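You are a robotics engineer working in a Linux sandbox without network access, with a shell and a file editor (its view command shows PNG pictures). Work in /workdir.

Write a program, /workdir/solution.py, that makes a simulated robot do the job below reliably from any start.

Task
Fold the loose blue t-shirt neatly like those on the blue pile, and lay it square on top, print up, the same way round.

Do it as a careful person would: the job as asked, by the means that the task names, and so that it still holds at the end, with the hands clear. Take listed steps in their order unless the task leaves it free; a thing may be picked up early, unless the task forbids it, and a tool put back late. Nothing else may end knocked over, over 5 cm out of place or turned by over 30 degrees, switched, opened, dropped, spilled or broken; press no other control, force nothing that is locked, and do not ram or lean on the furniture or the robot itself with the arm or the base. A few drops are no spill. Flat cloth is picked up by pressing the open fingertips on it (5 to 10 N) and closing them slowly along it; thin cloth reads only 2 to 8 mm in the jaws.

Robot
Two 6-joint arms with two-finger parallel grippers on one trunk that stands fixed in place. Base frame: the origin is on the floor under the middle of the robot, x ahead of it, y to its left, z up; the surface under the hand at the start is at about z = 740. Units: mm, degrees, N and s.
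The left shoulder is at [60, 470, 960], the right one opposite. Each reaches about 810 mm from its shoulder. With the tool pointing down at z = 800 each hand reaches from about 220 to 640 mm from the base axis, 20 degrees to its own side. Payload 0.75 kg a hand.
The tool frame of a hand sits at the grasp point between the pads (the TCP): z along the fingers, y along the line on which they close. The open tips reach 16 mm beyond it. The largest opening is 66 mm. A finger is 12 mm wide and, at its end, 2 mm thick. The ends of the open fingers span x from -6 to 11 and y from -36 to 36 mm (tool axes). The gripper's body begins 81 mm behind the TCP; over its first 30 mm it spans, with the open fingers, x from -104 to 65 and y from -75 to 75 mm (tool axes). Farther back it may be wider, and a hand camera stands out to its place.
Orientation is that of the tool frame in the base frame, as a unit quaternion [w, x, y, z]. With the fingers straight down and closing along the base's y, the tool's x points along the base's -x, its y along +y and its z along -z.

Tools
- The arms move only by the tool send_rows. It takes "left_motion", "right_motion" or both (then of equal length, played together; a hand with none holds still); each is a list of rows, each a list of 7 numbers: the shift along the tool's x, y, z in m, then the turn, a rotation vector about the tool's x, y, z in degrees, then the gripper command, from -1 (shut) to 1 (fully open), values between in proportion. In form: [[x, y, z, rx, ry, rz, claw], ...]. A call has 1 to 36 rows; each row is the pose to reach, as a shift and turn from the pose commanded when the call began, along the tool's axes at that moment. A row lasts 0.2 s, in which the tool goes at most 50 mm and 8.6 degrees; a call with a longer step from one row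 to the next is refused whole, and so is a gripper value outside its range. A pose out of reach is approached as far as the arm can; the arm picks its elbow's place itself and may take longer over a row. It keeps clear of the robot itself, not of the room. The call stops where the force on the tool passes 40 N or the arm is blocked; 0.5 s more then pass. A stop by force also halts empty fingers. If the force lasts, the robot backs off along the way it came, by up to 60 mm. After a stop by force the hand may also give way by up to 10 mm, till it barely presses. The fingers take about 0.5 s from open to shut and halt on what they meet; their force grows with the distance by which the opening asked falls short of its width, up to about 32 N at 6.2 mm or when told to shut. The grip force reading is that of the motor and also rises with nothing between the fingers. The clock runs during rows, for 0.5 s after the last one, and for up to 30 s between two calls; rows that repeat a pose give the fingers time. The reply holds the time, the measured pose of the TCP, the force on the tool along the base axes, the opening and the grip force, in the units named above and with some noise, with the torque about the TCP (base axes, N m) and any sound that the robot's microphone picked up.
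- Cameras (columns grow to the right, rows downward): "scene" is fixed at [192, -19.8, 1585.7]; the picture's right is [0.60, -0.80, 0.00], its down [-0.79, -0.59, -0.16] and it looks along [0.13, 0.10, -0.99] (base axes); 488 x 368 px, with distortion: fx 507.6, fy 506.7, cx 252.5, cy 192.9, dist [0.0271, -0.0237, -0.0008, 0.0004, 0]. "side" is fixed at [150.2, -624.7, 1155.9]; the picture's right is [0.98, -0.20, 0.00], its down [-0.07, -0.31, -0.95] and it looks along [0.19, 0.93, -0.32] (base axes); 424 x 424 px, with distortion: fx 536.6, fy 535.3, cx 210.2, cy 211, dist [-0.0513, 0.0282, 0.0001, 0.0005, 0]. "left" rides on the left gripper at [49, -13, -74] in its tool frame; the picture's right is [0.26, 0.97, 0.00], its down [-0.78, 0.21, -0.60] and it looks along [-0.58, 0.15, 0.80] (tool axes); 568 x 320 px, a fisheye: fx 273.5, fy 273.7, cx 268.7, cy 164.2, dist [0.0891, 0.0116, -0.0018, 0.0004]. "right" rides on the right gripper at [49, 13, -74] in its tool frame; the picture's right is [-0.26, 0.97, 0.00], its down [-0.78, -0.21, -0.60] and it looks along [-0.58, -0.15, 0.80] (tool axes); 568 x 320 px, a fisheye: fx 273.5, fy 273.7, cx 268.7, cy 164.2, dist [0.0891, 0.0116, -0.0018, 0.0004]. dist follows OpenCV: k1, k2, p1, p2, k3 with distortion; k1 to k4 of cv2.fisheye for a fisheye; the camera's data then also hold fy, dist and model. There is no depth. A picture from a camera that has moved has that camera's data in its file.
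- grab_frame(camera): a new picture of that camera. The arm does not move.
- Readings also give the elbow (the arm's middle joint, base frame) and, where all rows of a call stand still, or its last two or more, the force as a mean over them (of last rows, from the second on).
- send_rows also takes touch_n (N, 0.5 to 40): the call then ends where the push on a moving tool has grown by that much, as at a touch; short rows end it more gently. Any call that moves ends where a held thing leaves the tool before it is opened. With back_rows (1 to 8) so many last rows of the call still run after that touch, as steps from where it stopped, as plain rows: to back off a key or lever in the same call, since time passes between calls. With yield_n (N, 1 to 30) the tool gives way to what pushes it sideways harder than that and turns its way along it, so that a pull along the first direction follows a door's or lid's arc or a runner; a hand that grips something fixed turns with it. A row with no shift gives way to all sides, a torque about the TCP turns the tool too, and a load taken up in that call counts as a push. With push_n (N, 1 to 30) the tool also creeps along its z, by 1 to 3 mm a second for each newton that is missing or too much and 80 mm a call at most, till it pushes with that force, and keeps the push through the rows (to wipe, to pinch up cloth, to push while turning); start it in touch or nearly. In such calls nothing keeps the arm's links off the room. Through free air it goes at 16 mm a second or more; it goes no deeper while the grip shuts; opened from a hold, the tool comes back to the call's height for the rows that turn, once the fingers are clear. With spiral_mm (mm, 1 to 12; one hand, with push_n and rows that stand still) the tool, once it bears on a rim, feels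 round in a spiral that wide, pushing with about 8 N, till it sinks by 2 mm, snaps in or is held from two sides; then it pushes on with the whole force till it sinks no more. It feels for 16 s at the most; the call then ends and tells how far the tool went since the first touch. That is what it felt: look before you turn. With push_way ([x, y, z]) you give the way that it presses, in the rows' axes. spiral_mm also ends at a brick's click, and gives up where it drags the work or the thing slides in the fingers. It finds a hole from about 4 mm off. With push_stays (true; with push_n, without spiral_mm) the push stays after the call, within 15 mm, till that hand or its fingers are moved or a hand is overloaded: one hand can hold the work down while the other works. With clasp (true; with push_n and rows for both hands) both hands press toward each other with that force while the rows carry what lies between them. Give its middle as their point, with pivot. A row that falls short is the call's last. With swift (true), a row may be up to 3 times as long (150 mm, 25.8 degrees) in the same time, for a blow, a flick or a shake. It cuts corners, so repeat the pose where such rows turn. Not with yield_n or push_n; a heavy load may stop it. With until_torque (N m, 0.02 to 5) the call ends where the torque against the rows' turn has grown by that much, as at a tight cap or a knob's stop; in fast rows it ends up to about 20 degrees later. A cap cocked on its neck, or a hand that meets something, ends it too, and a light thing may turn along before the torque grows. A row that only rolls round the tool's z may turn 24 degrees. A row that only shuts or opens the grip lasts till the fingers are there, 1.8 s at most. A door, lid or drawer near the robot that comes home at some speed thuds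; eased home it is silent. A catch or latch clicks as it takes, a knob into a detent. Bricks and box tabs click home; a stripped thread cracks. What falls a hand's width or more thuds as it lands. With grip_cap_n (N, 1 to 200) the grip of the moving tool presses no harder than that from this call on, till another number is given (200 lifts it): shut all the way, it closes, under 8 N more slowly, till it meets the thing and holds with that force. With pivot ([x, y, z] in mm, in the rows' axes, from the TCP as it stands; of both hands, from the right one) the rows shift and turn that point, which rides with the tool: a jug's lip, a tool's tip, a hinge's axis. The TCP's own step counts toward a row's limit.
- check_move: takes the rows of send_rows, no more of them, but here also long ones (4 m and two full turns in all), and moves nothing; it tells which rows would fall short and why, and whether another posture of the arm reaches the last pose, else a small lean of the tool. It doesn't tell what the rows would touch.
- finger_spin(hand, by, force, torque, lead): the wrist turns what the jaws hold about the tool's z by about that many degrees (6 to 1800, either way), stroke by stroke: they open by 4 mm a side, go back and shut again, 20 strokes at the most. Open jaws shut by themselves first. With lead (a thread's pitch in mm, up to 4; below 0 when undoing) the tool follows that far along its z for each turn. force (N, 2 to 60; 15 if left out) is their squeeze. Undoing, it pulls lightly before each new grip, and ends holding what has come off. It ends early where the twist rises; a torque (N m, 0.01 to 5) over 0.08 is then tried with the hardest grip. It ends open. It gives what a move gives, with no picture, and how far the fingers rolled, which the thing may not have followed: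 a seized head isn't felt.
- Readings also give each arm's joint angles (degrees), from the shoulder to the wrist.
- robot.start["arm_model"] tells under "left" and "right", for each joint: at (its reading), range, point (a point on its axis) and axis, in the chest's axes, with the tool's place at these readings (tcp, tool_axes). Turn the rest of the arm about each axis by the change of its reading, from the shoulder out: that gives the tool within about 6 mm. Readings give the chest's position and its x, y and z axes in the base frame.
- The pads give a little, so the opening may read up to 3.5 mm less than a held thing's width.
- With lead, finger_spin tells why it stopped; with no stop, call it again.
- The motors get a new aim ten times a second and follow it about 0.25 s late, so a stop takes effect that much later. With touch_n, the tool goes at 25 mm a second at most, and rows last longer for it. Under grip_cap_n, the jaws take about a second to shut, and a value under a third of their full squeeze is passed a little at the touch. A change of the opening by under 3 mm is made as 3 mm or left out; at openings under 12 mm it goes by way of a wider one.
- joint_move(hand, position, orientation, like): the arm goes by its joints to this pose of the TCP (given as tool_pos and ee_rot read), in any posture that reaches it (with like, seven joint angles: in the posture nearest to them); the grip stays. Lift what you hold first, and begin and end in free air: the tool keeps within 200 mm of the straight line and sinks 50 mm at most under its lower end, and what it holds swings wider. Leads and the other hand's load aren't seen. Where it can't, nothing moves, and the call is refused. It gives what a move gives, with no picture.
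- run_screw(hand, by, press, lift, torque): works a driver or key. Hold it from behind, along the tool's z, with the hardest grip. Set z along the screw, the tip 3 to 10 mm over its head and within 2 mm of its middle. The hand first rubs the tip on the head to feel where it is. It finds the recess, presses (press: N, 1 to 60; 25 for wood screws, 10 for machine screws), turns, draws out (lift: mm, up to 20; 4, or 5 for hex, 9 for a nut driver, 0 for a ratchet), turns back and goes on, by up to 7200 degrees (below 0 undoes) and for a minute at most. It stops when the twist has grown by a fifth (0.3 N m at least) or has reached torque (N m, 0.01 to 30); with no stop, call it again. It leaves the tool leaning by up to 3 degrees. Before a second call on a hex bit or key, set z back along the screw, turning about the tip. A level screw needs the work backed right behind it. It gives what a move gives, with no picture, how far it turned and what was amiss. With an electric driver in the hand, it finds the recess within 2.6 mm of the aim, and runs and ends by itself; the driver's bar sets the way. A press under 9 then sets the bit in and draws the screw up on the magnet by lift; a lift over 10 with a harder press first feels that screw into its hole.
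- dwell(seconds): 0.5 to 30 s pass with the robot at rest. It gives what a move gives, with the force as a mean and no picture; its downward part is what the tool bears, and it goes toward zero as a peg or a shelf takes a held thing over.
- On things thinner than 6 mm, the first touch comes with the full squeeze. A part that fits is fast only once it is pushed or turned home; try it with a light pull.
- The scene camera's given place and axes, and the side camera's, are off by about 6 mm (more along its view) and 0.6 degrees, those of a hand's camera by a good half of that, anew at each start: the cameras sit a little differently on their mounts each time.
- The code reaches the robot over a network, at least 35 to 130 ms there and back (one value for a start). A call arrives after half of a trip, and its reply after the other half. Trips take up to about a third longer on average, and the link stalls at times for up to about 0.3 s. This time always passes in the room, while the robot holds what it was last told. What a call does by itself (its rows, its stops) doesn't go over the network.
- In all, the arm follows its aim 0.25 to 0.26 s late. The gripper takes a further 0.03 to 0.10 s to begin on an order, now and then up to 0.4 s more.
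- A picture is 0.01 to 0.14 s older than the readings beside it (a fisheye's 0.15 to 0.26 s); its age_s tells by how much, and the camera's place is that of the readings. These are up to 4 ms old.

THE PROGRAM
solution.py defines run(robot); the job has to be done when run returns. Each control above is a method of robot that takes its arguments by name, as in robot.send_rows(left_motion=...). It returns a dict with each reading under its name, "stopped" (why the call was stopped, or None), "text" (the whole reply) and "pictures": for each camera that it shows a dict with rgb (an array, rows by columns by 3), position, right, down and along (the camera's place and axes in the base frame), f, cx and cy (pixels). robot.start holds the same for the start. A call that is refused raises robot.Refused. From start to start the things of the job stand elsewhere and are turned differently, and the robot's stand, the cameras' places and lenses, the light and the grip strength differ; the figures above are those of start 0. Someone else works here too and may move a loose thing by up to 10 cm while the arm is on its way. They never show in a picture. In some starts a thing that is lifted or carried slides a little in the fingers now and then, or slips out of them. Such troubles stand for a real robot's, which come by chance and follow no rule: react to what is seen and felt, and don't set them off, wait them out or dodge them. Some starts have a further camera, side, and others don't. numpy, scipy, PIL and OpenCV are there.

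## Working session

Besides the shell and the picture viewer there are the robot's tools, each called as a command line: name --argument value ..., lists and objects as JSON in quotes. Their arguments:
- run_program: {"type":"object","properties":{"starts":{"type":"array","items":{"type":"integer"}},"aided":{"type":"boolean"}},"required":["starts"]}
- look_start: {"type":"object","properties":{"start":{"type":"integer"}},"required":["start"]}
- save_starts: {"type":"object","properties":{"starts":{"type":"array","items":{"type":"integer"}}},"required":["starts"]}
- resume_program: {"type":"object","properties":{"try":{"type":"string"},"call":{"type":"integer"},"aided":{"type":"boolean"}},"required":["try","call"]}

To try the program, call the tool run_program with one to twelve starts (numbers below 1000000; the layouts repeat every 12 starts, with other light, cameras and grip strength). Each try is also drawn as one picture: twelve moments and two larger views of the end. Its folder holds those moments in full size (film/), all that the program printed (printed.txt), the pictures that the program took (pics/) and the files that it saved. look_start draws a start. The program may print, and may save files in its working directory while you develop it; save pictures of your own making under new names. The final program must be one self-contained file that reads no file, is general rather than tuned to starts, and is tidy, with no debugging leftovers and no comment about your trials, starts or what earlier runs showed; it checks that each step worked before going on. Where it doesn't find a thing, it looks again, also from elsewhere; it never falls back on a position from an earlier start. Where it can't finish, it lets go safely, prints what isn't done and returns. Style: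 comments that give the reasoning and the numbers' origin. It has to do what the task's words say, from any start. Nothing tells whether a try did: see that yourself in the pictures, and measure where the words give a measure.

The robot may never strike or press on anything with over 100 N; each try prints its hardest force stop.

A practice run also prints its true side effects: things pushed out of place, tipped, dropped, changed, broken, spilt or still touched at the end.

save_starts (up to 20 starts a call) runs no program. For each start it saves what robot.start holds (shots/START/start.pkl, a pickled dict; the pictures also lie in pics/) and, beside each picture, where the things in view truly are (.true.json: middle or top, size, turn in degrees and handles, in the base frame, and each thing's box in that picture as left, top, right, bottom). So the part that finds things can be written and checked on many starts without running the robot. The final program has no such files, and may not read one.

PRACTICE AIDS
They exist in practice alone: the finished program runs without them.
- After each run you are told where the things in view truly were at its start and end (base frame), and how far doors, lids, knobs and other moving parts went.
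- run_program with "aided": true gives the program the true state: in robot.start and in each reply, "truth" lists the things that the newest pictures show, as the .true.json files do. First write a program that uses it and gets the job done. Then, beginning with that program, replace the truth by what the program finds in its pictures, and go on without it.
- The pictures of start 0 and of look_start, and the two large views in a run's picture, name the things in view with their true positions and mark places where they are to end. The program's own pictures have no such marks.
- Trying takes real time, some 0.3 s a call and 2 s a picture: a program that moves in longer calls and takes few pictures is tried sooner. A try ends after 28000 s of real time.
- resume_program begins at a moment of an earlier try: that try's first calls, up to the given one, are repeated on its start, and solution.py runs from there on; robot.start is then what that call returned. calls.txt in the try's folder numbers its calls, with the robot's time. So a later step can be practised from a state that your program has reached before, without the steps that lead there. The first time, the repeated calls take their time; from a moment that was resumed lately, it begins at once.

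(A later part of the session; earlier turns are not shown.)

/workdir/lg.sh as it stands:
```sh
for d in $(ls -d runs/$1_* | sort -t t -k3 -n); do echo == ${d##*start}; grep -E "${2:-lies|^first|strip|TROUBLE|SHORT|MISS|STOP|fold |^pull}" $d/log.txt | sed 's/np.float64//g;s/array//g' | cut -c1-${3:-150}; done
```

```bash
cd /workdir; sh lg.sh 045 "TROUBLE|SHORT|MISS|STOP|^packet|survey|^pile |^got|^shut t 1[0-9][0-9]" 110; python pv.py 045 6 x; cp m.png m1.png; python ev.py 045 5; python - <<'E'
import cv2,numpy as np
a,b=cv2.imread('m1.png'),cv2.imread('m.png');w=max(a.shape[1],b.shape[1])
cv2.imwrite('m.png',np.vstack([np.pad(i,((0,0),(0,w-i.shape[1]),(0,0))) for i in(a,b)]))
E
```

```text
== 0
packet [433. -22.] 184.3102848718887 0.97 [223. 187.]
pile [364. 433.] 8.0 0.89
shut t 103.3 | l [416. -21. 730.] e[-1. -6. 14.] F[-5.  6. 11.] w3.5
survey [356. 412.   0.] 3.8
packet [291.  96.] 9.5 0.97 [216. 190.]
shut t 139.3 | l [355. 170. 737.] e[ 4. -6. 10.] F[-3.  1. 11.] w10.0
got [95. 67.] [-17.  -3.   0.]
== 1
TROUBLE a place to grip is out of reach
== 4
packet [431.  36.] 175.96250083894415 0.97 [221. 190.]
pile [348. 441.] -14.0 0.96
shut t 103.5 | l [419.  40. 737.] e[ 3. -5.  9.] F[-3.  4.  8.] w3.5
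survey [327. 455.   0.] -11.2
packet [233. 110.] 3.0 0.96 [226. 191.]
shut t 134.4 | l [311. 173. 737.] e[  4. -11.  12.] F[-3.  1. 17.] w11.1
got [95. 64.] [-11.  -2.   0.]
== 5
packet [433. -36.] 188.86749203214126 0.96 [228. 198.]
pile [395. 391.] 2.0 0.93
shut t 105.4 | l [414. -35. 733.] e[  1. -10.  13.] F[-4.  6. 10.] w3.6
survey [389. 383.   0.] 2.0
packet [277.  53.] 2.5 0.95 [224. 201.]
shut t 136.2 | l [358. 126. 734.] e[  4. -10.  13.] F[-1.  4. 14.] w9.9
got [94. 72.] [-5. -0.  0.]
== 8
packet [421. -17.] 187.01798071305114 0.98 [222. 195.]
pile [429. 385.] 17.0 0.92
survey [398. 380.   0.] 21.8
packet [395.  31.] 26.0 0.97 [228. 190.]
shut t 116.0 | l [453. 128. 734.] e[ 6. -5. 11.] F[ 3. -2. 11.] w10.2
got [95. 67.] [0. 1. 0.]
== 11
packet [412.  24.] 174.5650959538574 0.97 [223. 198.]
pile [357. 495.] 26.0 0.9
shut t 101.8 | l [398.  30. 732.] e[ 1. -7. 11.] F[-8. 10. 10.] w5.0
survey [341. 481.   0.] 27.7
packet [390. 143.] 42.5 0.97 [233. 197.]
shut t 140.0 | l [404. 242. 737.] e[ 6. -6.  9.] F[-0.  1. 10.] w9.4
got [95. 72.] [-11. -15.   0.]
045_start0 drag [-0. 13.] -4 corners [[2, -92], [3, 76], [209, -95], [163, 96]] yaw 0 hem [[174, 28], [205, -68]] neck [182.   6.] top 856
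045_start4 drag [-3. 15.] -5 corners [[-4, -104], [-2, 73], [206, -96], [157, 92]] yaw -1 hem [[126, 1], [199, -75]] neck [176.  -2.] top 854
045_start5 drag [-0. 14.] -5 corners [[3, -94], [-9, 76], [211, -89], [142, 110]] yaw 4 hem [[147, 13], [206, -71]] neck [175.  16.] top 846
045_start8 drag [ 1. 19.] -7 corners [[-1, -91], [-12, 81], [202, -97], [153, 102]] yaw 4 hem [[164, 22], [195, -82]] neck [173.   9.] top 846
045_start11 drag [-0. 20.] -7 corners [[-2, -104], [3, 67], [204, -110], [151, 94]] yaw -2 hem [[161, 6], [200, -89]] neck [185.  -7.] top 850
```

View /workdir/m.png

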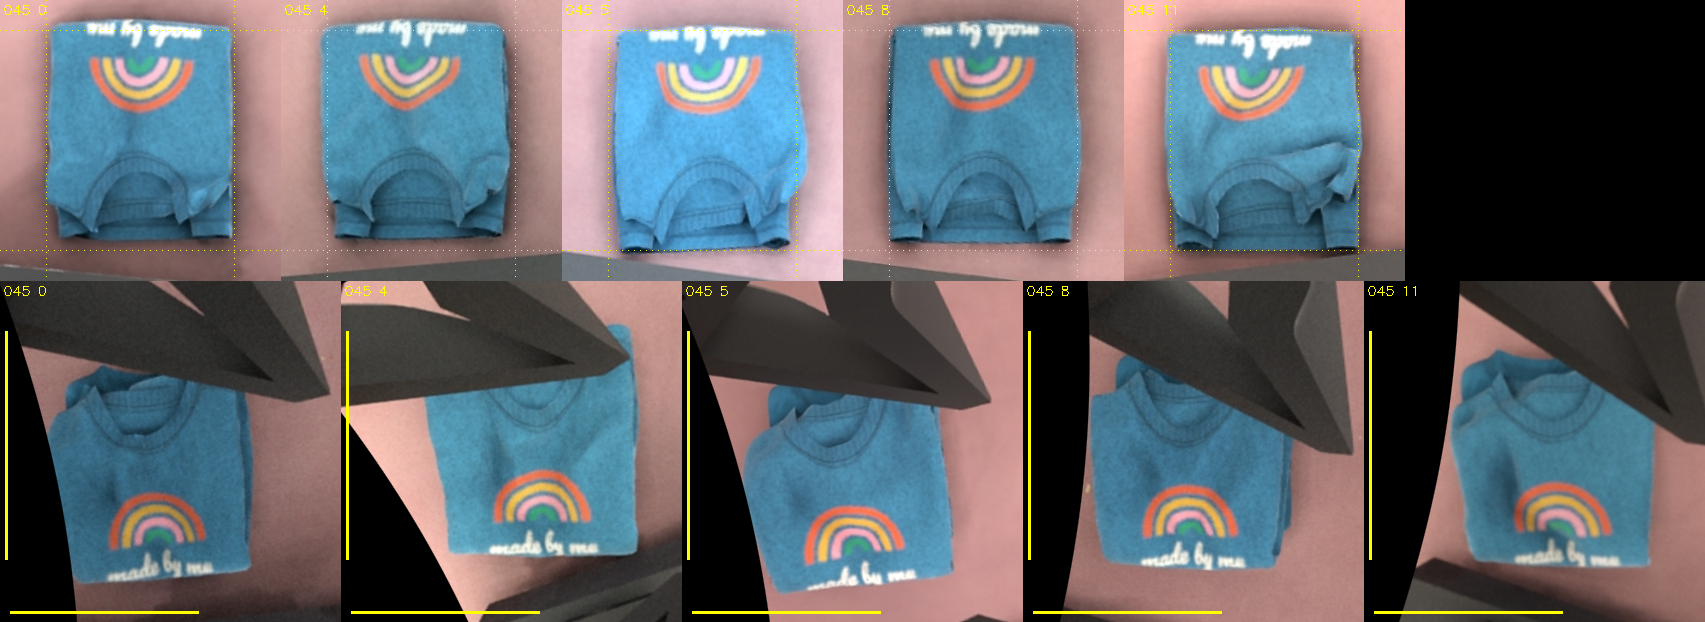

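```bash
cd /workdir && wc -l src/*.py && cat src/a_base.py
```

```text
  197 src/a_base.py
  147 src/b_see.py
  131 src/c_grip.py
  220 src/d_fold.py
   18 src/dev.py
  129 src/e_lay.py
   24 src/p1.py
   34 src/x1.py
    8 src/x2.py
   13 src/x3.py
   35 src/x4.py
   15 src/x5.py
    8 src/x6.py
  979 total
import cv2
import numpy as np
from scipy import ndimage
from scipy.spatial.transform import Rotation as Rot

HANDS = ('left', 'right')
SIDE = {'left': 1, 'right': -1}
TABLE = 740.0
CLOTH = TABLE + 4       # top of the flat shirt: two layers of 2 mm


class Trouble(Exception):
    """A step did not work; the text says which."""


class Lost(Trouble):
    """The cloth has left the fingers."""


# ---------------------------------------------------------------- geometry

def unit(angle):
    return np.array([np.cos(np.radians(angle)), np.sin(np.radians(angle)), 0.0])


def bearing(v):
    return float(np.degrees(np.arctan2(v[1], v[0])))


class Frame:
    """Axes on the table: a runs along the heading, l to the left of it."""

    def __init__(self, origin, heading):
        self.origin = np.array([origin[0], origin[1], 0.0])
        self.heading = float(heading)
        self.axes = np.array([unit(heading), unit(heading + 90), [0, 0, 1]])

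    def __call__(self, a, l, z=0.0):
        return self.origin + np.stack(np.broadcast_arrays(a, l, z), -1) @ self.axes

    def local(self, points):
        return (np.asarray(points)[..., :2] - self.origin[:2]) @ self.axes[:2, :2].T

    def moved(self, a, l, turn=0.0):
        return Frame(self(a, l), self.heading + turn)

    def shifted(self, by):
        return Frame(self.origin[:2] + by[:2], self.heading)


# -------------------------------------------------------------------- arms

SHOULDER = {h: np.array([60.0, 470.0 * SIDE[h], 960.0]) for h in HANDS}
TIP = np.array([2.0, 0.0, 16.0])    # middle of the fingertips, tool axes
# Corners of the gripper's body, camera and fingers, tool axes.
HULL = np.array([(x, y, -81) for x in (-37, 25) for y in (-73, 73)]
                + [(61, y, z) for y in (-25, 25) for z in (-62, -86)] + [(-104, y, -81) for y in (-20, 20)]
                + [(x, y, -55) for x in (-25, 25) for y in (-37, 37)]
                + [(0, y, 16) for y in (-20, 20)], float)


def posture(azimuth, tilt=0.0):
    """Fingers down, leaning by tilt toward azimuth and closing level across it."""
    return Rot.from_euler('ZY', [azimuth, 180 - tilt], degrees=True)


def tilt_of(rot):
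    return np.degrees(np.arccos(np.clip(-rot.apply([0, 0, 1])[2], -1, 1)))


def in_reach(hand, tip, rot, spare=0.0):
    """The wrist lies 216 mm behind the tips, on two links of 303 mm.

    The shoulder joint ends with the upper arm 9 degrees above level; 2 more are kept.
    """
    wrist = tip - rot.apply([2, 0, 216]) - SHOULDER[hand]
    far = np.linalg.norm(wrist) + spare
    return far <= 594 and np.degrees(np.arccos(far / 606) + np.arcsin(wrist[2] / far)) >= 11


def reached(hand, tip, rot, spare):
    """The pose nearest to this one that is in reach: it leans out first, then falls short.

    At 48 degrees the hand's camera comes down to the level of the tips.
    """
    out = bearing(tip - SHOULDER[hand])
    while not in_reach(hand, tip, rot, spare if tilt_of(rot) < 40 else 0):
        if tilt_of(rot) < 48:
            rot = Rot.from_rotvec(unit(out - 90) * np.radians(0.5)) * rot
        else:
            tip = tip - unit(out)
    return tip, rot


def level_posture(hand, tip, azimuth, least=0, spare=6):
    """Posture in which both fingertips meet the table at tip, or None if there is none."""
    for tilt in range(least, 39, 2):
        if in_reach(hand, np.r_[tip[:2], TABLE - 10], posture(azimuth, tilt), spare):
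            return posture(azimuth, tilt)
    return None


def plate_gap(tip, rot):
    """Room between the hand and the robot's base plate (x < 175, z < 830)."""
    points = tip + rot.apply(HULL - TIP)
    return np.maximum(points[:, 0] - 175, points[:, 2] - 830).min()


def pose(hand, tip, rot, opening=0, spare=0):
    """The nearest pose that is in reach and keeps the 13 mm from the plate that the robot asks for."""
    for _ in range(3):
        while plate_gap(tip, rot) < 13:
            tip = tip + [1, 0, 0]
        tip, rot = reached(hand, tip, rot, spare)
    return tip, rot, opening


def claw(opening):
    return -1.0 if opening <= 0 else min(1.0, opening / 33 - 1)


class Arms:
    """Moves the fingertips through absolute poses: (place, rotation, opening in mm)."""

    def __init__(self, robot):
        self.robot = robot
        self.last = robot.start
        self.goal = {h: (self.tip(h), self.rot(h), 66 if self.width(h) > 64 else 0 if self.width(h) < 12 else self.width(h)) for h in HANDS}

    def rot(self, hand):
        w, x, y, z = self.last[hand + '_ee_rot']
        return Rot.from_quat([x, y, z, w])

    def tip(self, hand):
        return np.array(self.last[hand + '_tool_pos']) + self.rot(hand).apply(TIP)

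    def lag(self, hand):
        """How far the soft arm rests from its command."""
        return self.tip(hand) - self.goal[hand][0]

    def width(self, hand):
        return self.last[hand + '_gripper_width']

    def press(self, hand):
        return self.last[hand + '_contact_force'][2]

    def picture(self, camera):
        reply = self.robot.grab_frame(camera=camera)
        dev_picture(reply)  #DEV
        return reply['pictures'][camera]

    def nudge(self, hand, by=(0, 0, 0), opening=None):
        tip, rot, old = self.goal[hand]
        return tip + by, rot, old if opening is None else opening

    def play(self, paths, **options):
        """Runs the hands' lists of poses together, cut into rows of lawful length."""
        count = max(len(path) for path in paths.values())
        rows, at = {h: [] for h in paths}, {h: self.goal[h] for h in paths}
        for i in range(count):
            to = {h: path[min(i, len(path) - 1)] for h, path in paths.items()}
            turns = {h: (to[h][1] * at[h][1].inv()).as_rotvec() for h in paths}
            # The TCP lies 16 mm off the tips, so a row's 50 mm are cut to 46.
            parts = 1 + int(max(max(np.linalg.norm(to[h][0] - at[h][0]) / 46,
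                                    np.degrees(np.linalg.norm(turns[h])) / 8.4) for h in paths))
            for h in paths:
                rows[h] += [(at[h][0] + (to[h][0] - at[h][0]) * u, Rot.from_rotvec(turns[h] * u) * at[h][1], to[h][2])
                            for u in np.arange(1, parts + 1) / parts]
            at = to
        for i in range(0, len(rows[next(iter(paths))]), 36):
            self.send({h: rows[h][i:i + 36] for h in paths}, options)

    def send(self, rows, options):
        motions = {}
        for h, poses in rows.items():
            tip0, rot0, _ = self.goal[h]
            back, tcp0 = rot0.inv(), tip0 - rot0.apply(TIP)
            motions[h + '_motion'] = [[*(back.apply(tip - rot.apply(TIP) - tcp0) / 1000).tolist(),
                                       *(back * rot).as_rotvec(degrees=True).tolist(), claw(opening)]
                                      for tip, rot, opening in poses]
        self.last = self.robot.send_rows(**motions, **options)
        for h, poses in rows.items():
            self.goal[h] = poses[-1]
        if self.last['stopped']: log('STOPPED', self.last['text'].replace('\n', ' ; ')[:900])  #DEV
        if 'out of reach' in self.last['text']: log('SHORT', [l for l in self.last['text'].split('\n') if 'out of reach' in l], {h: (p[-1][0].round(), tilt_of(p[-1][1]).round(), self.lag(h).round()) for h, p in rows.items()})  #DEV
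        for h in rows:
            # After a stop, or a pose out of reach, the next call starts from where the hand is.
            if self.last['stopped'] or ('out of reach' in self.last['text'] and np.linalg.norm(self.lag(h)) > 20):
                self.goal[h] = (self.tip(h), self.rot(h), self.goal[h][2])
        if self.last['stopped']:
            raise Trouble('a move was stopped: ' + self.last['stopped'])

    def park(self, hands=HANDS):
        """High up and aside, out of the scene camera's view of the shirt."""
        self.play({h: [(np.array([300.0, 540.0 * SIDE[h], 995.0]), posture(-50 * SIDE[h]), self.goal[h][2])]
                   for h in hands})
```

```bash
cd /workdir && cat src/b_see.py src/c_grip.py
```

```text
# ------------------------------------------------------------------ seeing

def mirrored(half):
    return np.array(half + [(a, -l) for a, l in half[::-1]], float)


# Outline of the flat shirt from the middle of its hem, as the cameras measure it: hem corner,
# armpit, the cuff's two ends, shoulder, collar, neck.
SHIRT = mirrored([(0, 166.5), (262, 166), (250, 203), (344, 253), (405, 138), (436, 68), (448, 53),
                  (437, 25), (434, 0)])


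def project(picture, points):
    """Columns and rows of base-frame points, by OpenCV's two lens models."""
    rays = points - np.asarray(picture['position'])
    x, y, z = (rays @ np.asarray(picture[axis]) for axis in ('right', 'down', 'along'))
    k = np.asarray(picture.get('dist', [0] * 5), float)
    if picture.get('model') == 'fisheye':
        r = np.hypot(x, y) + 1e-9
        t = np.arctan2(r, z)
        scale = t * np.polyval([k[3], k[2], k[1], k[0], 1], t * t) / r
        u, v, seen = x * scale, y * scale, t < 1.35
    else:
        x, y = x / np.maximum(z, 1), y / np.maximum(z, 1)
        r2 = x * x + y * y
        scale = np.polyval([k[4], k[1], k[0], 1], r2)
        u = x * scale + 2 * k[2] * x * y + k[3] * (r2 + 2 * x * x)
        v = y * scale + k[2] * (r2 + 2 * y * y) + 2 * k[3] * x * y
        seen = (z > 1) & (r2 < 1.2)
    return (np.where(seen, picture['cx'] + picture['f'] * u, -1e4).astype('f4'),
            np.where(seen, picture['cy'] + picture.get('fy', picture['f']) * v, -1e4).astype('f4'))


def colours(picture):
    return np.moveaxis(cv2.GaussianBlur(np.ascontiguousarray(picture['rgb'], 'f4'), (0, 0), 0.9), 2, 0)


def painted(picture):
    """The red and the yellow of the print, both much deeper than the table's pink."""
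    red, green, blue = colours(picture)
    return (red > green + 10) & ((red > 1.8 * green + 10) | (green > 1.35 * blue + 10))


def evidence(picture):
    """+1 for blue cloth with its print, -1 for the table, 0 for the grey robot, which may hide either.

    Red against green tells the three apart in any light, in shadow too.
    """
    red, green, _ = colours(picture)
    warmth = (red - green) / (red + green + 10)
    blue = ndimage.binary_opening(warmth < -0.11, np.ones((3, 3)))
    # The white lettering counts too, also where it runs over an edge. Its strokes are this wide.
    stroke = 12 if picture.get('model') == 'fisheye' else 4
    letters = (warmth < 0.02) & (green > 130) & (red > 120) & ndimage.binary_dilation(blue, iterations=stroke)
    # The fingers mirror the table, but with less than half of its pink.
    pink = np.percentile(warmth, 85).clip(0.06, 0.16)
    table = np.maximum(np.clip(4 * warmth / pink - 1.8, 0, 1), green > 170)
    table[ndimage.binary_dilation(painted(picture), iterations=stroke // 3)] = 0
    return np.where(ndimage.binary_fill_holes(blue | letters), 1, -table).astype('f4')


def plan_view(picture, image, frame, z, size, step):
    """image as it lies on the level z, within size of the frame's origin; rows run along a."""
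    ticks = np.arange(-size, size + step / 2, step)
    a, l = np.meshgrid(ticks, ticks, indexing='ij')
    return cv2.remap(image, *project(picture, frame(a, l, z)), cv2.INTER_LINEAR), a, l


def match(picture, outline, frame, at, size, reach, turns, step, z=TABLE + 2, focus=None, skip=0):
    """The frame, up to reach away and turned about the point at, in which outline fits best.

    Also gives the share of the evidence that agrees (1 is all). With focus, what lies within
    that distance of at counts most. skip names a side (1 is the left) that is left out.
    """
    size, reach = round(size / step) * step, round(reach / step) * step
    middle = frame.moved(*at)
    seen, a, l = plan_view(picture, evidence(picture), middle, z, size, step)
    if focus:
        seen *= np.exp(-(a * a + l * l) / (2 * focus ** 2)).astype('f4')
    seen[skip * (l + at[1]) > 60] = 0
    # Without both cloth and table in view there is no edge to go by.
    if min(seen.clip(0, 1).sum(), -seen.clip(-1, 0).sum()) < 0.03 * np.abs(seen).sum() + 1:
        return frame, 0.0
    cells, best = round(2 * (size + reach) / step) + 1, None
    for turn in turns:
        corners = (Frame((0, 0), turn)(*(outline - at).T)[:, 1::-1] + size + reach) / step
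        shape = cv2.fillPoly(np.zeros((cells, cells), 'u1'), [np.round(corners * 16).astype('i4')], 1, cv2.LINE_8, 4)
        score = cv2.matchTemplate(shape.astype('f4') * 2 - 1, seen, cv2.TM_CCORR) / np.abs(seen).sum()
        shifts = reach - np.arange(len(score)) * step
        # Along a straight edge all shifts fit alike, so the smallest is preferred.
        merit = score - 0.01 * (shifts[:, None] ** 2 + shifts ** 2) / reach ** 2 - (3e-5 * turn ** 2 if focus else 0)
        i, j = np.unravel_index(merit.argmax(), merit.shape)
        if best is None or merit[i, j] > best[0]:
            best = merit[i, j], float(score[i, j]), middle.moved(shifts[i], shifts[j], turn)
    return best[2].moved(-at[0], -at[1]), best[1]


def find_shirt(arms):
    picture = arms.picture('scene')
    frame, _ = match(picture, SHIRT, Frame((220, 0), 0), (225, 0), 330, 200, range(-45, 46, 5), 6)
    frame, fit = match(picture, SHIRT, frame, (225, 0), 290, 15, np.arange(-4, 4.1, 0.5), 1.5)
    log('shirt', frame.origin[:2].round(), frame.heading, round(fit, 2))  #DEV
    if fit < 0.8:
        raise Trouble('the flat shirt was not found')
    return frame


def silhouette(arms, frame, at, z=TABLE + 8):
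    """Points round the piece of cloth that lies at the given place, from the scene camera."""
    picture = arms.picture('scene')
    middle = frame.moved(*at)
    # Folded edges are round and stand out most about 8 mm over the table.
    seen, _, _ = plan_view(picture, evidence(picture), middle, z, 380, 1)
    pieces, _ = ndimage.label(seen > 0)
    near = pieces[330:430, 330:430]
    if not near.any():
        raise Trouble('the shirt is not where it was laid')
    piece = (pieces == np.bincount(near[near > 0]).argmax()).astype('u1')
    rim = max(cv2.findContours(piece, cv2.RETR_EXTERNAL, cv2.CHAIN_APPROX_NONE)[0], key=len)[:, 0] - 380.0
    return middle(rim[:, 1], rim[:, 0])[:, :2]


def edge_beyond(picture, frame, span, lanes, z=TABLE + 8):
    """Where, within span, the cloth ends along each lane l. Lanes in which an arm hides that are left out."""
    steps = np.arange(*span)
    seen = cv2.remap(evidence(picture), *project(picture, frame(steps, lanes[:, None], z)), cv2.INTER_LINEAR)
    # The end is the first cloth with bare table right behind it.
    table = ndimage.minimum_filter1d(seen < -0.3, 8, axis=1)
    ends = (seen[:, :-10] > 0) & (seen[:, 1:-9] <= 0) & table[:, 10:]
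    clear = ends.any(axis=1)
    return lanes[clear], steps[ends.argmax(axis=1)[clear]] + 0.5


def line_through(xs, ys, ends, wish):
    """The best line's values at the two ends. Where too little shows, it is taken to lie as wished."""
    share = (xs - ends[0]) / (ends[1] - ends[0])
    return np.linalg.lstsq(np.r_[np.c_[1 - share, share], 0.5 * np.eye(2)], np.r_[ys, 0.5 * wish], rcond=None)[0]


def side_at(rim, side, a, span=25):
    """How far the rim (in a frame's axes) lies to that side of the axis, round a."""
    near = rim[(abs(rim[:, 0] - a) < span) & (side * rim[:, 1] > 0)]
    if len(near) < span:
        raise Trouble('an edge of the shirt is missing')
    return float(np.median(side * near[:, 1]))


# ---------------------------------------------------------------- gripping

class Spot:
    """A place at the cloth's edge, and how a hand stands over it.

    The joints' readings are off by a centimetre or two at the tips, differently in each posture.
    The hand's camera shares that error, so a close-up of the spot gives the frame in which this
    hand, in this posture, truly meets it.

    The jaws close across the outline at its point edge, one finger bite millimetres on the cloth.
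    The tips meet something at the height top, and the outline lies at the height z.
    """

    def __init__(self, hand, outline, frame, edge, azimuth, opening, bite, top=CLOTH, z=TABLE + 2, least=0, thick=0):
        self.hand, self.outline, self.frame, self.edge = hand, outline, frame, np.array(edge, float)
        self.azimuth, self.opening, self.top, self.z, self.least = azimuth, opening, top, z, least
        self.thick = thick
        across = unit(azimuth + 90)[:2]
        self.inward = across * np.sign(across @ (outline.mean(axis=0) - self.edge))
        self.at = self.edge + (bite - opening / 2) * self.inward
        self.rot, self.lag, self.rise, self.got = None, np.zeros(3), 0.0, None

    def place(self, z=0.0):
        return self.frame(*self.at, z)

    def stand(self, spare=4):
        """Chooses the posture. Far out, the hand turns toward its arm's line, along which it can lean."""
        if self.rot is not None and in_reach(self.hand, self.place(TABLE - 10), self.rot):
            return
        wish = self.frame.heading + self.azimuth
        toward = np.sign(bearing(self.place() - SHOULDER[self.hand]) - wish)
        options = [(turn, level_posture(self.hand, self.place(), wish + toward * turn, self.least, spare))
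                   for turn in range(0, 36, 5)]
        options = [(turn + tilt_of(rot), turn, rot) for turn, rot in options if rot is not None]
        if not options:
            raise Trouble('a place to grip is out of reach')
        _, turn, self.rot = min(options, key=lambda option: option[0])
        self.azimuth += toward * turn

    def above(self, heights):
        self.stand()
        return [pose(self.hand, self.place(self.top + self.rise + up + self.thick * (up > 20)) - self.lag, self.rot, self.opening)
                for up in heights]

    def look(self, arms, across=False):
        """Moves the frame to where the hand's camera sees the outline. Gives how far that was."""
        frame, fit = match(arms.picture(self.hand), self.outline, self.frame, self.edge, 80, 36,
                           range(-12, 13, 2), 1, z=self.z + self.rise, focus=40)
        shift = frame(*self.edge) - self.frame(*self.edge)
        if across:
            inward = self.inward @ self.frame.axes[:2]
            shift = inward * (inward @ shift)
        log('  look', self.hand, shift[:2].round(), round(frame.heading - self.frame.heading), round(fit, 2), 'lag', arms.lag(self.hand).round(), 'tilt', tilt_of(self.rot).round(), 'az', self.azimuth, 'rise', round(self.rise))  #DEV
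        if fit < 0.7:
            raise Trouble('the cloth is not where it was seen')
        self.frame = self.frame.shifted(shift)
        return np.linalg.norm(shift)


def press_down(arms, hands, force):
    """Lowers the hands until they read that force; the arm gives about 1 mm for each newton."""
    for _ in range(6):
        short = {h: force - arms.press(h) for h in hands}
        short = {h: n for h, n in short.items() if (n > 1.5 or arms.lag(h)[2] < 8) and arms.lag(h)[2] < 18}
        if not short:
            return
        arms.play({h: [pose(h, *arms.nudge(h, (0, 0, -np.clip(1.1 * n, 3, 7))))] for h, n in short.items()})


def touch(arms, spots, force, within, approach):
    """Sets the open tips on the spots, by the hands' cameras.

    The camera looks at a slant, so a wrong height puts the cloth in a wrong place. The look from
    above is therefore checked by one taken in touch, where the height is known.
    """
    arms.play({s.hand: s.above(approach) for s in spots})
    for s in spots:
        s.look(arms, across=s.thick > 0)
        # Pressing makes the tips skid about 2 mm away from the shoulder.
        s.lag = arms.lag(s.hand) * [1, 1, 0] + 2 * unit(bearing(s.place() - SHOULDER[s.hand]))
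    for slack in (1, 1.3, 2, 3):
        arms.play({s.hand: s.above((22, 12, 3, -7)) for s in spots})
        press_down(arms, [s.hand for s in spots], force)
        show(arms, 'down', [s.hand for s in spots])  #DEV
        again = []
        for s in spots:
            s.rise, s.lag = arms.tip(s.hand)[2] - s.top, arms.lag(s.hand) * [1, 1, 0]
            if not s.thick:
                s.look(arms)
            miss = (s.above([0])[0][0] - arms.goal[s.hand][0])[:2]
            log('  miss', s.hand, miss.round())  #DEV
            if np.linalg.norm(miss) > within * slack:
                again.append(s)
        spots = again
        if not spots:
            return
        arms.play({s.hand: [pose(s.hand, *arms.nudge(s.hand, (0, 0, 38 + s.thick)))] for s in spots})
    raise Trouble('the cloth could not be aimed at')


def pinch(arms, spots, within=6, thinnest=1.0, give=0):
    """Presses the open tips on the spots and shuts them; a hand that got nothing tries again."""
    approach = (90, 50, 24)
    for force in (12, 14, 16):      # as read; some of it is the joints' friction
        touch(arms, spots, force, within, approach)
        got = {s.hand: s.frame.local(arms.tip(s.hand)) for s in spots}
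        try:
            arms.play({s.hand: [arms.nudge(s.hand, give * s.inward @ s.frame.axes[:2], 0)] for s in spots}, grip_cap_n=25)
            if give: arms.play({s.hand: [arms.goal[s.hand]] * 4 for s in spots})
        except Trouble:
            log('STOP in shut')  #DEV
            # A fingertip has snagged, and the stop has halted the fingers: begin again.
            arms.play({s.hand: [arms.nudge(s.hand, (0, 0, up), s.opening) for up in (0, 0, 30 + s.thick)] for s in spots})
            continue
        show(arms, 'shut', got)  #DEV
        for s in spots:
            s.got = got[s.hand]
        # Empty jaws read 0; one fold of this cloth reads more than 1 mm.
        spots, approach = [s for s in spots if arms.width(s.hand) < thinnest], (24,)
        if not spots:
            return
        log('MISS', [s.hand for s in spots])  #DEV
        arms.play({s.hand: [arms.nudge(s.hand, (0, 0, up), s.opening) for up in (0, 38 + s.thick)] for s in spots})
        for s in spots:
            s.at = s.at + 4 * s.inward
    raise Trouble('the cloth could not be pinched')


def let_go(arms, hands, opening=30):
    arms.play({h: [pose(h, *arms.nudge(h, (0, 0, up), opening)) for up in (0, 20, 50, 90)] for h in hands})
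```

```bash
cd /workdir && cat src/d_fold.py
```

```text
# ----------------------------------------------------------------- folding

# The shirts on the pile are 189 mm wide and 229 mm long. Half of this one is 218 mm long.
HALF_WIDTHS, FOLDED_LENGTH = np.array([92, 87]), 216
SHOULDER_AT = 424       # from the hem to where a side fold meets the shoulder


def hand_on(side):
    return 'left' if side > 0 else 'right'


def locate(arms, outline, frame, reach=60, skip=0):
    """Where the shirt, with this outline, has got to from frame."""
    picture = arms.picture('scene')
    frame, _ = match(picture, outline, frame, (225, 0), 290, reach, range(-16, 17, 2), 3, skip=skip)
    frame, fit = match(picture, outline, frame, (225, 0), 290, 6, np.arange(-2, 2.1, 0.5), 1.5, skip=skip)
    log('locate', frame.origin[:2].round(), round(frame.heading, 1), round(fit, 2))  #DEV
    if fit < 0.85:
        raise Trouble('the shirt does not lie as it should')
    return frame, picture


def dragged(frame, held, pull, spread):
    """Where cloth gets to when its point held is pulled along: a plate with even friction.

    The middle of its weight lies 240 mm from the hem, and the weight a mean of spread from there.
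    """
    for _ in range(6):
        arm, step = frame(*held) - frame(240, 0), pull / 6
        turn = np.degrees(np.cross(arm, step)[2] / (spread ** 2 + arm @ arm))
        frame = Frame(frame(*held) + step, frame.heading + turn).moved(-held[0], -held[1])
    return frame


def drag(arms, hand, pull, turn):
    tip, rot, _ = arms.goal[hand]
    arms.play({hand: [pose(hand, tip + pull * u, Rot.from_euler('z', turn * u, degrees=True) * rot)
                      for u in np.linspace(0, 1, 3 + int(np.linalg.norm(pull) / 15))]})


def mirror(point, line):
    """Where point gets to by a fold along the line through two points."""
    across = unit(bearing(line[1] - line[0]) + 90)[:2]
    return point - 2 * across * (across @ (point - line[0]))


def side_fold(widths, side):
    return np.c_[(0, SHOULDER_AT), side * widths]


def fold_side(arms, frame, outline, side, widths, centre):
    """Turns one side over the back by its cuff; the rest of that side follows like a page.

    widths are those to be left at the hem and at the shoulder. With centre, the shirt is first
    pulled by that cuff to the middle between the arms.
    """
    hand = hand_on(side)
    # Across the cuff, one finger 11 mm off the cloth and one 23 mm on it. More stays curled up.
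    cuff = Spot(hand, SHIRT, frame, (315, 237.5 * side), 28 * side, 34, 23)
    pinch(arms, [cuff])
    held, offset = cuff.got + 17 * cuff.inward, cuff.frame.origin - frame.origin
    arms.play({hand: [pose(hand, cuff.frame(*cuff.got, CLOTH + cuff.rise + 10), cuff.rot)]})
    pull = np.array([0, -frame(SHOULDER_AT, 0)[1] / 1.1, 0])    # the shirt turns a little as it comes
    if centre and side * pull[1] > 15:
        log('pull', pull.round())  #DEV
        goal = dragged(frame, held, pull, 155)
        drag(arms, hand, pull, goal.heading - frame.heading)
        frame, _ = locate(arms, outline, goal)
        truth('pulled')  #DEV

    # The cloth needs 14 mm to turn up into the jaws. A low arc rolls the fold right down to the hem.
    start, begun = arms.goal[hand][0], bearing(arms.goal[hand][1].apply([-1, 0, 0]))
    end = mirror(held, side_fold(widths, side)) + (VAR['ca'], (14 + VAR['cl']) * side)
    end = frame(*end, CLOTH + cuff.rise + VAR['gap'] + 4 * centre) + offset
    arms.play({hand: [pose(hand, start + (end - start) * (1 - np.cos(u * np.pi)) / 2
                           + np.sin(u * np.pi) * (VAR['bow'] * frame.axes[0] + [0, 0, VAR['arc']]),
                           posture(begun + (frame.heading - 28 * side - begun) * u))
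                      for u in np.linspace(0, 1, 17)]})

    # A fold can be drawn in but not pushed out, so it is laid wide and then drawn in by sight.
    for tries in range(3):
        show(arms, 'end', [hand])  #DEV
        frame, picture = locate(arms, outline, frame, 30, side)
        truth('hold%d' % centre)  #DEV
        a, width = edge_beyond(picture, frame.moved(0, 0, 90 * side), (50, 220), -side * np.arange(20, 400))
        lies = line_through(-side * a, width, (0, SHOULDER_AT), widths)
        pull = mirror(held, side_fold(np.minimum(lies, widths), side)) - mirror(held, side_fold(lies, side))
        log('  lies', lies.round(), 'wish', np.round(widths), 'pull', pull.round(), [(int(-side * a[i]), int(width[i])) for i in range(0, len(a), 50)])  #DEV
        if (lies - widths).max() < 6 or tries == 2:
            break
        drag(arms, hand, pull @ frame.axes[:2] * min(1, 25 / np.linalg.norm(pull)), 0)
    let_go(arms, [hand], 34)
    arms.park([hand])
    return frame


def fold_sides(arms):
    frame = find_shirt(arms)
    # A hand reaches across the shirt only if it lies toward that hand's side.
    side = 1 if frame(330, 0)[1] > 0 else -1
    frame = fold_side(arms, frame, SHIRT, side, HALF_WIDTHS, False)

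    frame, _ = locate(arms, SHIRT, frame, skip=side)
    rim = frame.local(silhouette(arms, frame, (225, 0)))
    first = np.array([side_at(rim, side, a) for a in (40, 190, 360)])
    log('first', first.round())  #DEV
    truth('first')  #DEV
    outline = np.array([(0, first[0]), (190, first[1]), (SHOULDER_AT, first[2]), *SHIRT[5:]]) * [1, side]
    widths = np.clip(2 * HALF_WIDTHS - first[[0, 2]], HALF_WIDTHS - 6, HALF_WIDTHS + 4)
    return fold_side(arms, frame, outline, -side, widths, True)


def find_strip(arms, frame):
    """The frame of the shirt with both sides folded (origin at the middle of the hem), and its rim."""
    points = silhouette(arms, frame, (225, 0))
    for _ in range(2):
        rim = frame.local(points)
        near, far = [(side_at(rim, 1, a) - side_at(rim, -1, a)) / 2 for a in (70, 360)]
        frame = frame.moved(70, near, bearing((290, far - near))).moved(-70, 0)
        rim = frame.local(points)
        frame = frame.moved(np.median(rim[(abs(rim[:, 1]) < 60) & (rim[:, 0] < 200), 0]), 0)
    rim = frame.local(points)
    log('strip', frame.origin[:2].round(), round(frame.heading, 1), 'len', rim[:, 0].max().round(),  #DEV
        'w', [round(side_at(rim, 1, a) + side_at(rim, -1, a)) for a in (35, 120, 220, 300, 380)], 'off', round(off_station(frame, 0), 1))  #DEV
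    return frame, rim


def off_station(frame, spare):
    """By how many millimetres the strip misses the place where both hands can fold it in half.

    Leaning as far as it may, a hand reaches 705 mm from its shoulder, of which 15 are kept for
    its error. At the hem it must keep off the base plate.
    """
    far = max(np.linalg.norm((frame(410, 80 * SIDE[h]) - SHOULDER[h])[:2]) for h in HANDS) - 690
    near = 175 - min(frame(0, l)[0] for l in (-80, 80))
    return np.linalg.norm(np.maximum([far + spare, near + spare, 3 * (abs(frame.heading) - 9) + spare], 0))


def draw_back(arms, frame, rim):
    """Pulls the strip by a corner of the hem until its far end is in reach. Pushed cloth would buckle."""
    for _ in range(3):
        if off_station(frame, 0) < 2:
            break
        plans = [(side, length * unit(frame.heading + side * slant)) for side in (1, -1)
                 for length in range(10, 130, 5) for slant in range(90, 201, 10)]
        side, pull = min(plans, key=lambda plan: off_station(dragged(frame, (35, 80 * plan[0]), plan[1], 125), 9)
                         + 0.1 * np.linalg.norm(plan[1]))
        goal, width = dragged(frame, (35, 80 * side), pull, 125), side_at(rim, side, 35)
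        log('pull', side, pull.round(), 'to', goal.origin.round(), round(goal.heading))  #DEV
        corner = Spot(hand_on(side), rim, frame, (35, width * side), -180 * side, 36, 24, z=TABLE + 6, least=16)
        pinch(arms, [corner], within=9)
        arms.play({corner.hand: [pose(corner.hand, corner.frame(*corner.got, CLOTH + corner.rise + 10), corner.rot)]})
        drag(arms, corner.hand, pull, goal.heading - frame.heading)
        let_go(arms, [corner.hand], 36)
        arms.park([corner.hand])
        frame, rim = find_strip(arms, goal)
    return frame, rim


def overlap(arms, frame, rim, corners):
    """How far each held corner has still to go toward the hem, and how far the two lie to the left."""
    picture, lanes = arms.picture('scene'), np.arange(-75, 76)
    truth('land')  #DEV
    # The whole shirt may have slid, so the hem is measured too. The round fold is widest 15 mm up.
    _, hem = edge_beyond(picture, frame.moved(0, 0, 180), (-45, 40), lanes, TABLE + 4)
    hem = -np.median(hem) if len(hem) > 20 else 10
    l, fold = edge_beyond(picture, frame, (hem + 196, hem + 290), lanes, TABLE + 15)
    lengths = line_through(l, fold - hem, (40, -40), np.full(2, FOLDED_LENGTH))

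    # Each hand's camera shows how far inside the lower layer's edge its tips are.
    inside = []
    for s in corners:
        side, tip = SIDE[s.hand], frame.local(arms.tip(s.hand))
        _, edge = edge_beyond(arms.picture(s.hand), frame.moved(0, 0, 90 * side), (45, 150),
                              -side * (tip[0] + np.arange(-35, 20)), TABLE + 5)
        taken = side_at(rim, side, 385) - side * s.got[1]
        inside.append(np.median(edge) - side * tip[1] - taken if len(edge) > 5 else np.nan)
        log('  inside', s.hand, len(edge), np.round(inside[-1]), 'taken', round(taken), 'tip', tip.round())  #DEV
    # Where only one edge shows, that hand is brought to its own place.
    inside = np.where(np.isnan(inside), -VAR['ll'], inside)
    log('  fold', lengths.round(1), len(l), 'hem', hem, 'aside', round((inside[1] - inside[0]) / 2, 1))  #DEV
    return np.clip(2 * (lengths - FOLDED_LENGTH), 0, 30), np.clip((inside[1] - inside[0]) / 2, -15, 15)


def fold_in_half(arms, frame, rim):
    """Lays the collar end over the hem, by both shoulder corners, which brings the print up."""
    corners = []
    for side in (1, -1):
        diagonal = unit(45 * side)[:2]
        corner = rim[np.argmax(rim @ diagonal)]
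        corners.append(Spot(hand_on(side), rim, frame, corner, -45 * side, 44, VAR['deep'], z=TABLE + 7))
    log('corners', [s.edge.round() for s in corners])  #DEV
    # The thick corner curls up round a pressing finger, which blurs the look taken in touch.
    pinch(arms, corners, within=13, thinnest=1.8, give=VAR['give'])

    wish, paths = np.array([(FOLDED_LENGTH, -80), (FOLDED_LENGTH, 80)]), {}
    for s in corners:
        side, paths[s.hand] = SIDE[s.hand], []
        # The bend and the turn up into the jaws take 20 mm, and 14 more are left to be drawn in by sight.
        start = s.frame(*s.got, CLOTH + s.rise + 12)
        end = frame(*(mirror(s.got, wish) + (48, VAR['ll'] * side)), CLOTH + VAR['lz'])
        for u in np.linspace(0, 1, 25):
            tip = start + (end - start) * (1 - np.cos(u * np.pi)) / 2 + np.sin(u * np.pi) * np.array([0, -6 * side, VAR['lh']])
            # Each hand turns as its corner does, and lands leaning inward, which keeps the two apart.
            k = np.clip((u - 0.1) / 0.7, 0, 1)
            tilt = tilt_of(s.rot) * (1 - k) + 34 * k + 8 * np.sin(k * np.pi)
            paths[s.hand].append(pose(s.hand, tip, posture(frame.heading + s.azimuth * (1 - k) - 128 * side * k, tilt)))
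    arms.play(paths)

    for tries in range(3):
        show(arms, 'land')  #DEV
        ahead, aside = overlap(arms, frame, rim, corners)
        if (ahead.max() < 5 and abs(aside) < 3.5) or tries == 2:
            break
        arms.play({h: [pose(h, *arms.nudge(h, np.array([-by, -aside]) @ frame.axes[:2] * u)) for u in (0.3, 0.7, 1)]
                   for h, by in zip(HANDS, ahead)})
    let_go(arms, HANDS, 34)
    arms.play({h: [pose(h, frame(120, SIDE[h] * 170, CLOTH + 170), posture(frame.heading - 110 * SIDE[h], 36), 34)] for h in HANDS})
    arms.park()
```

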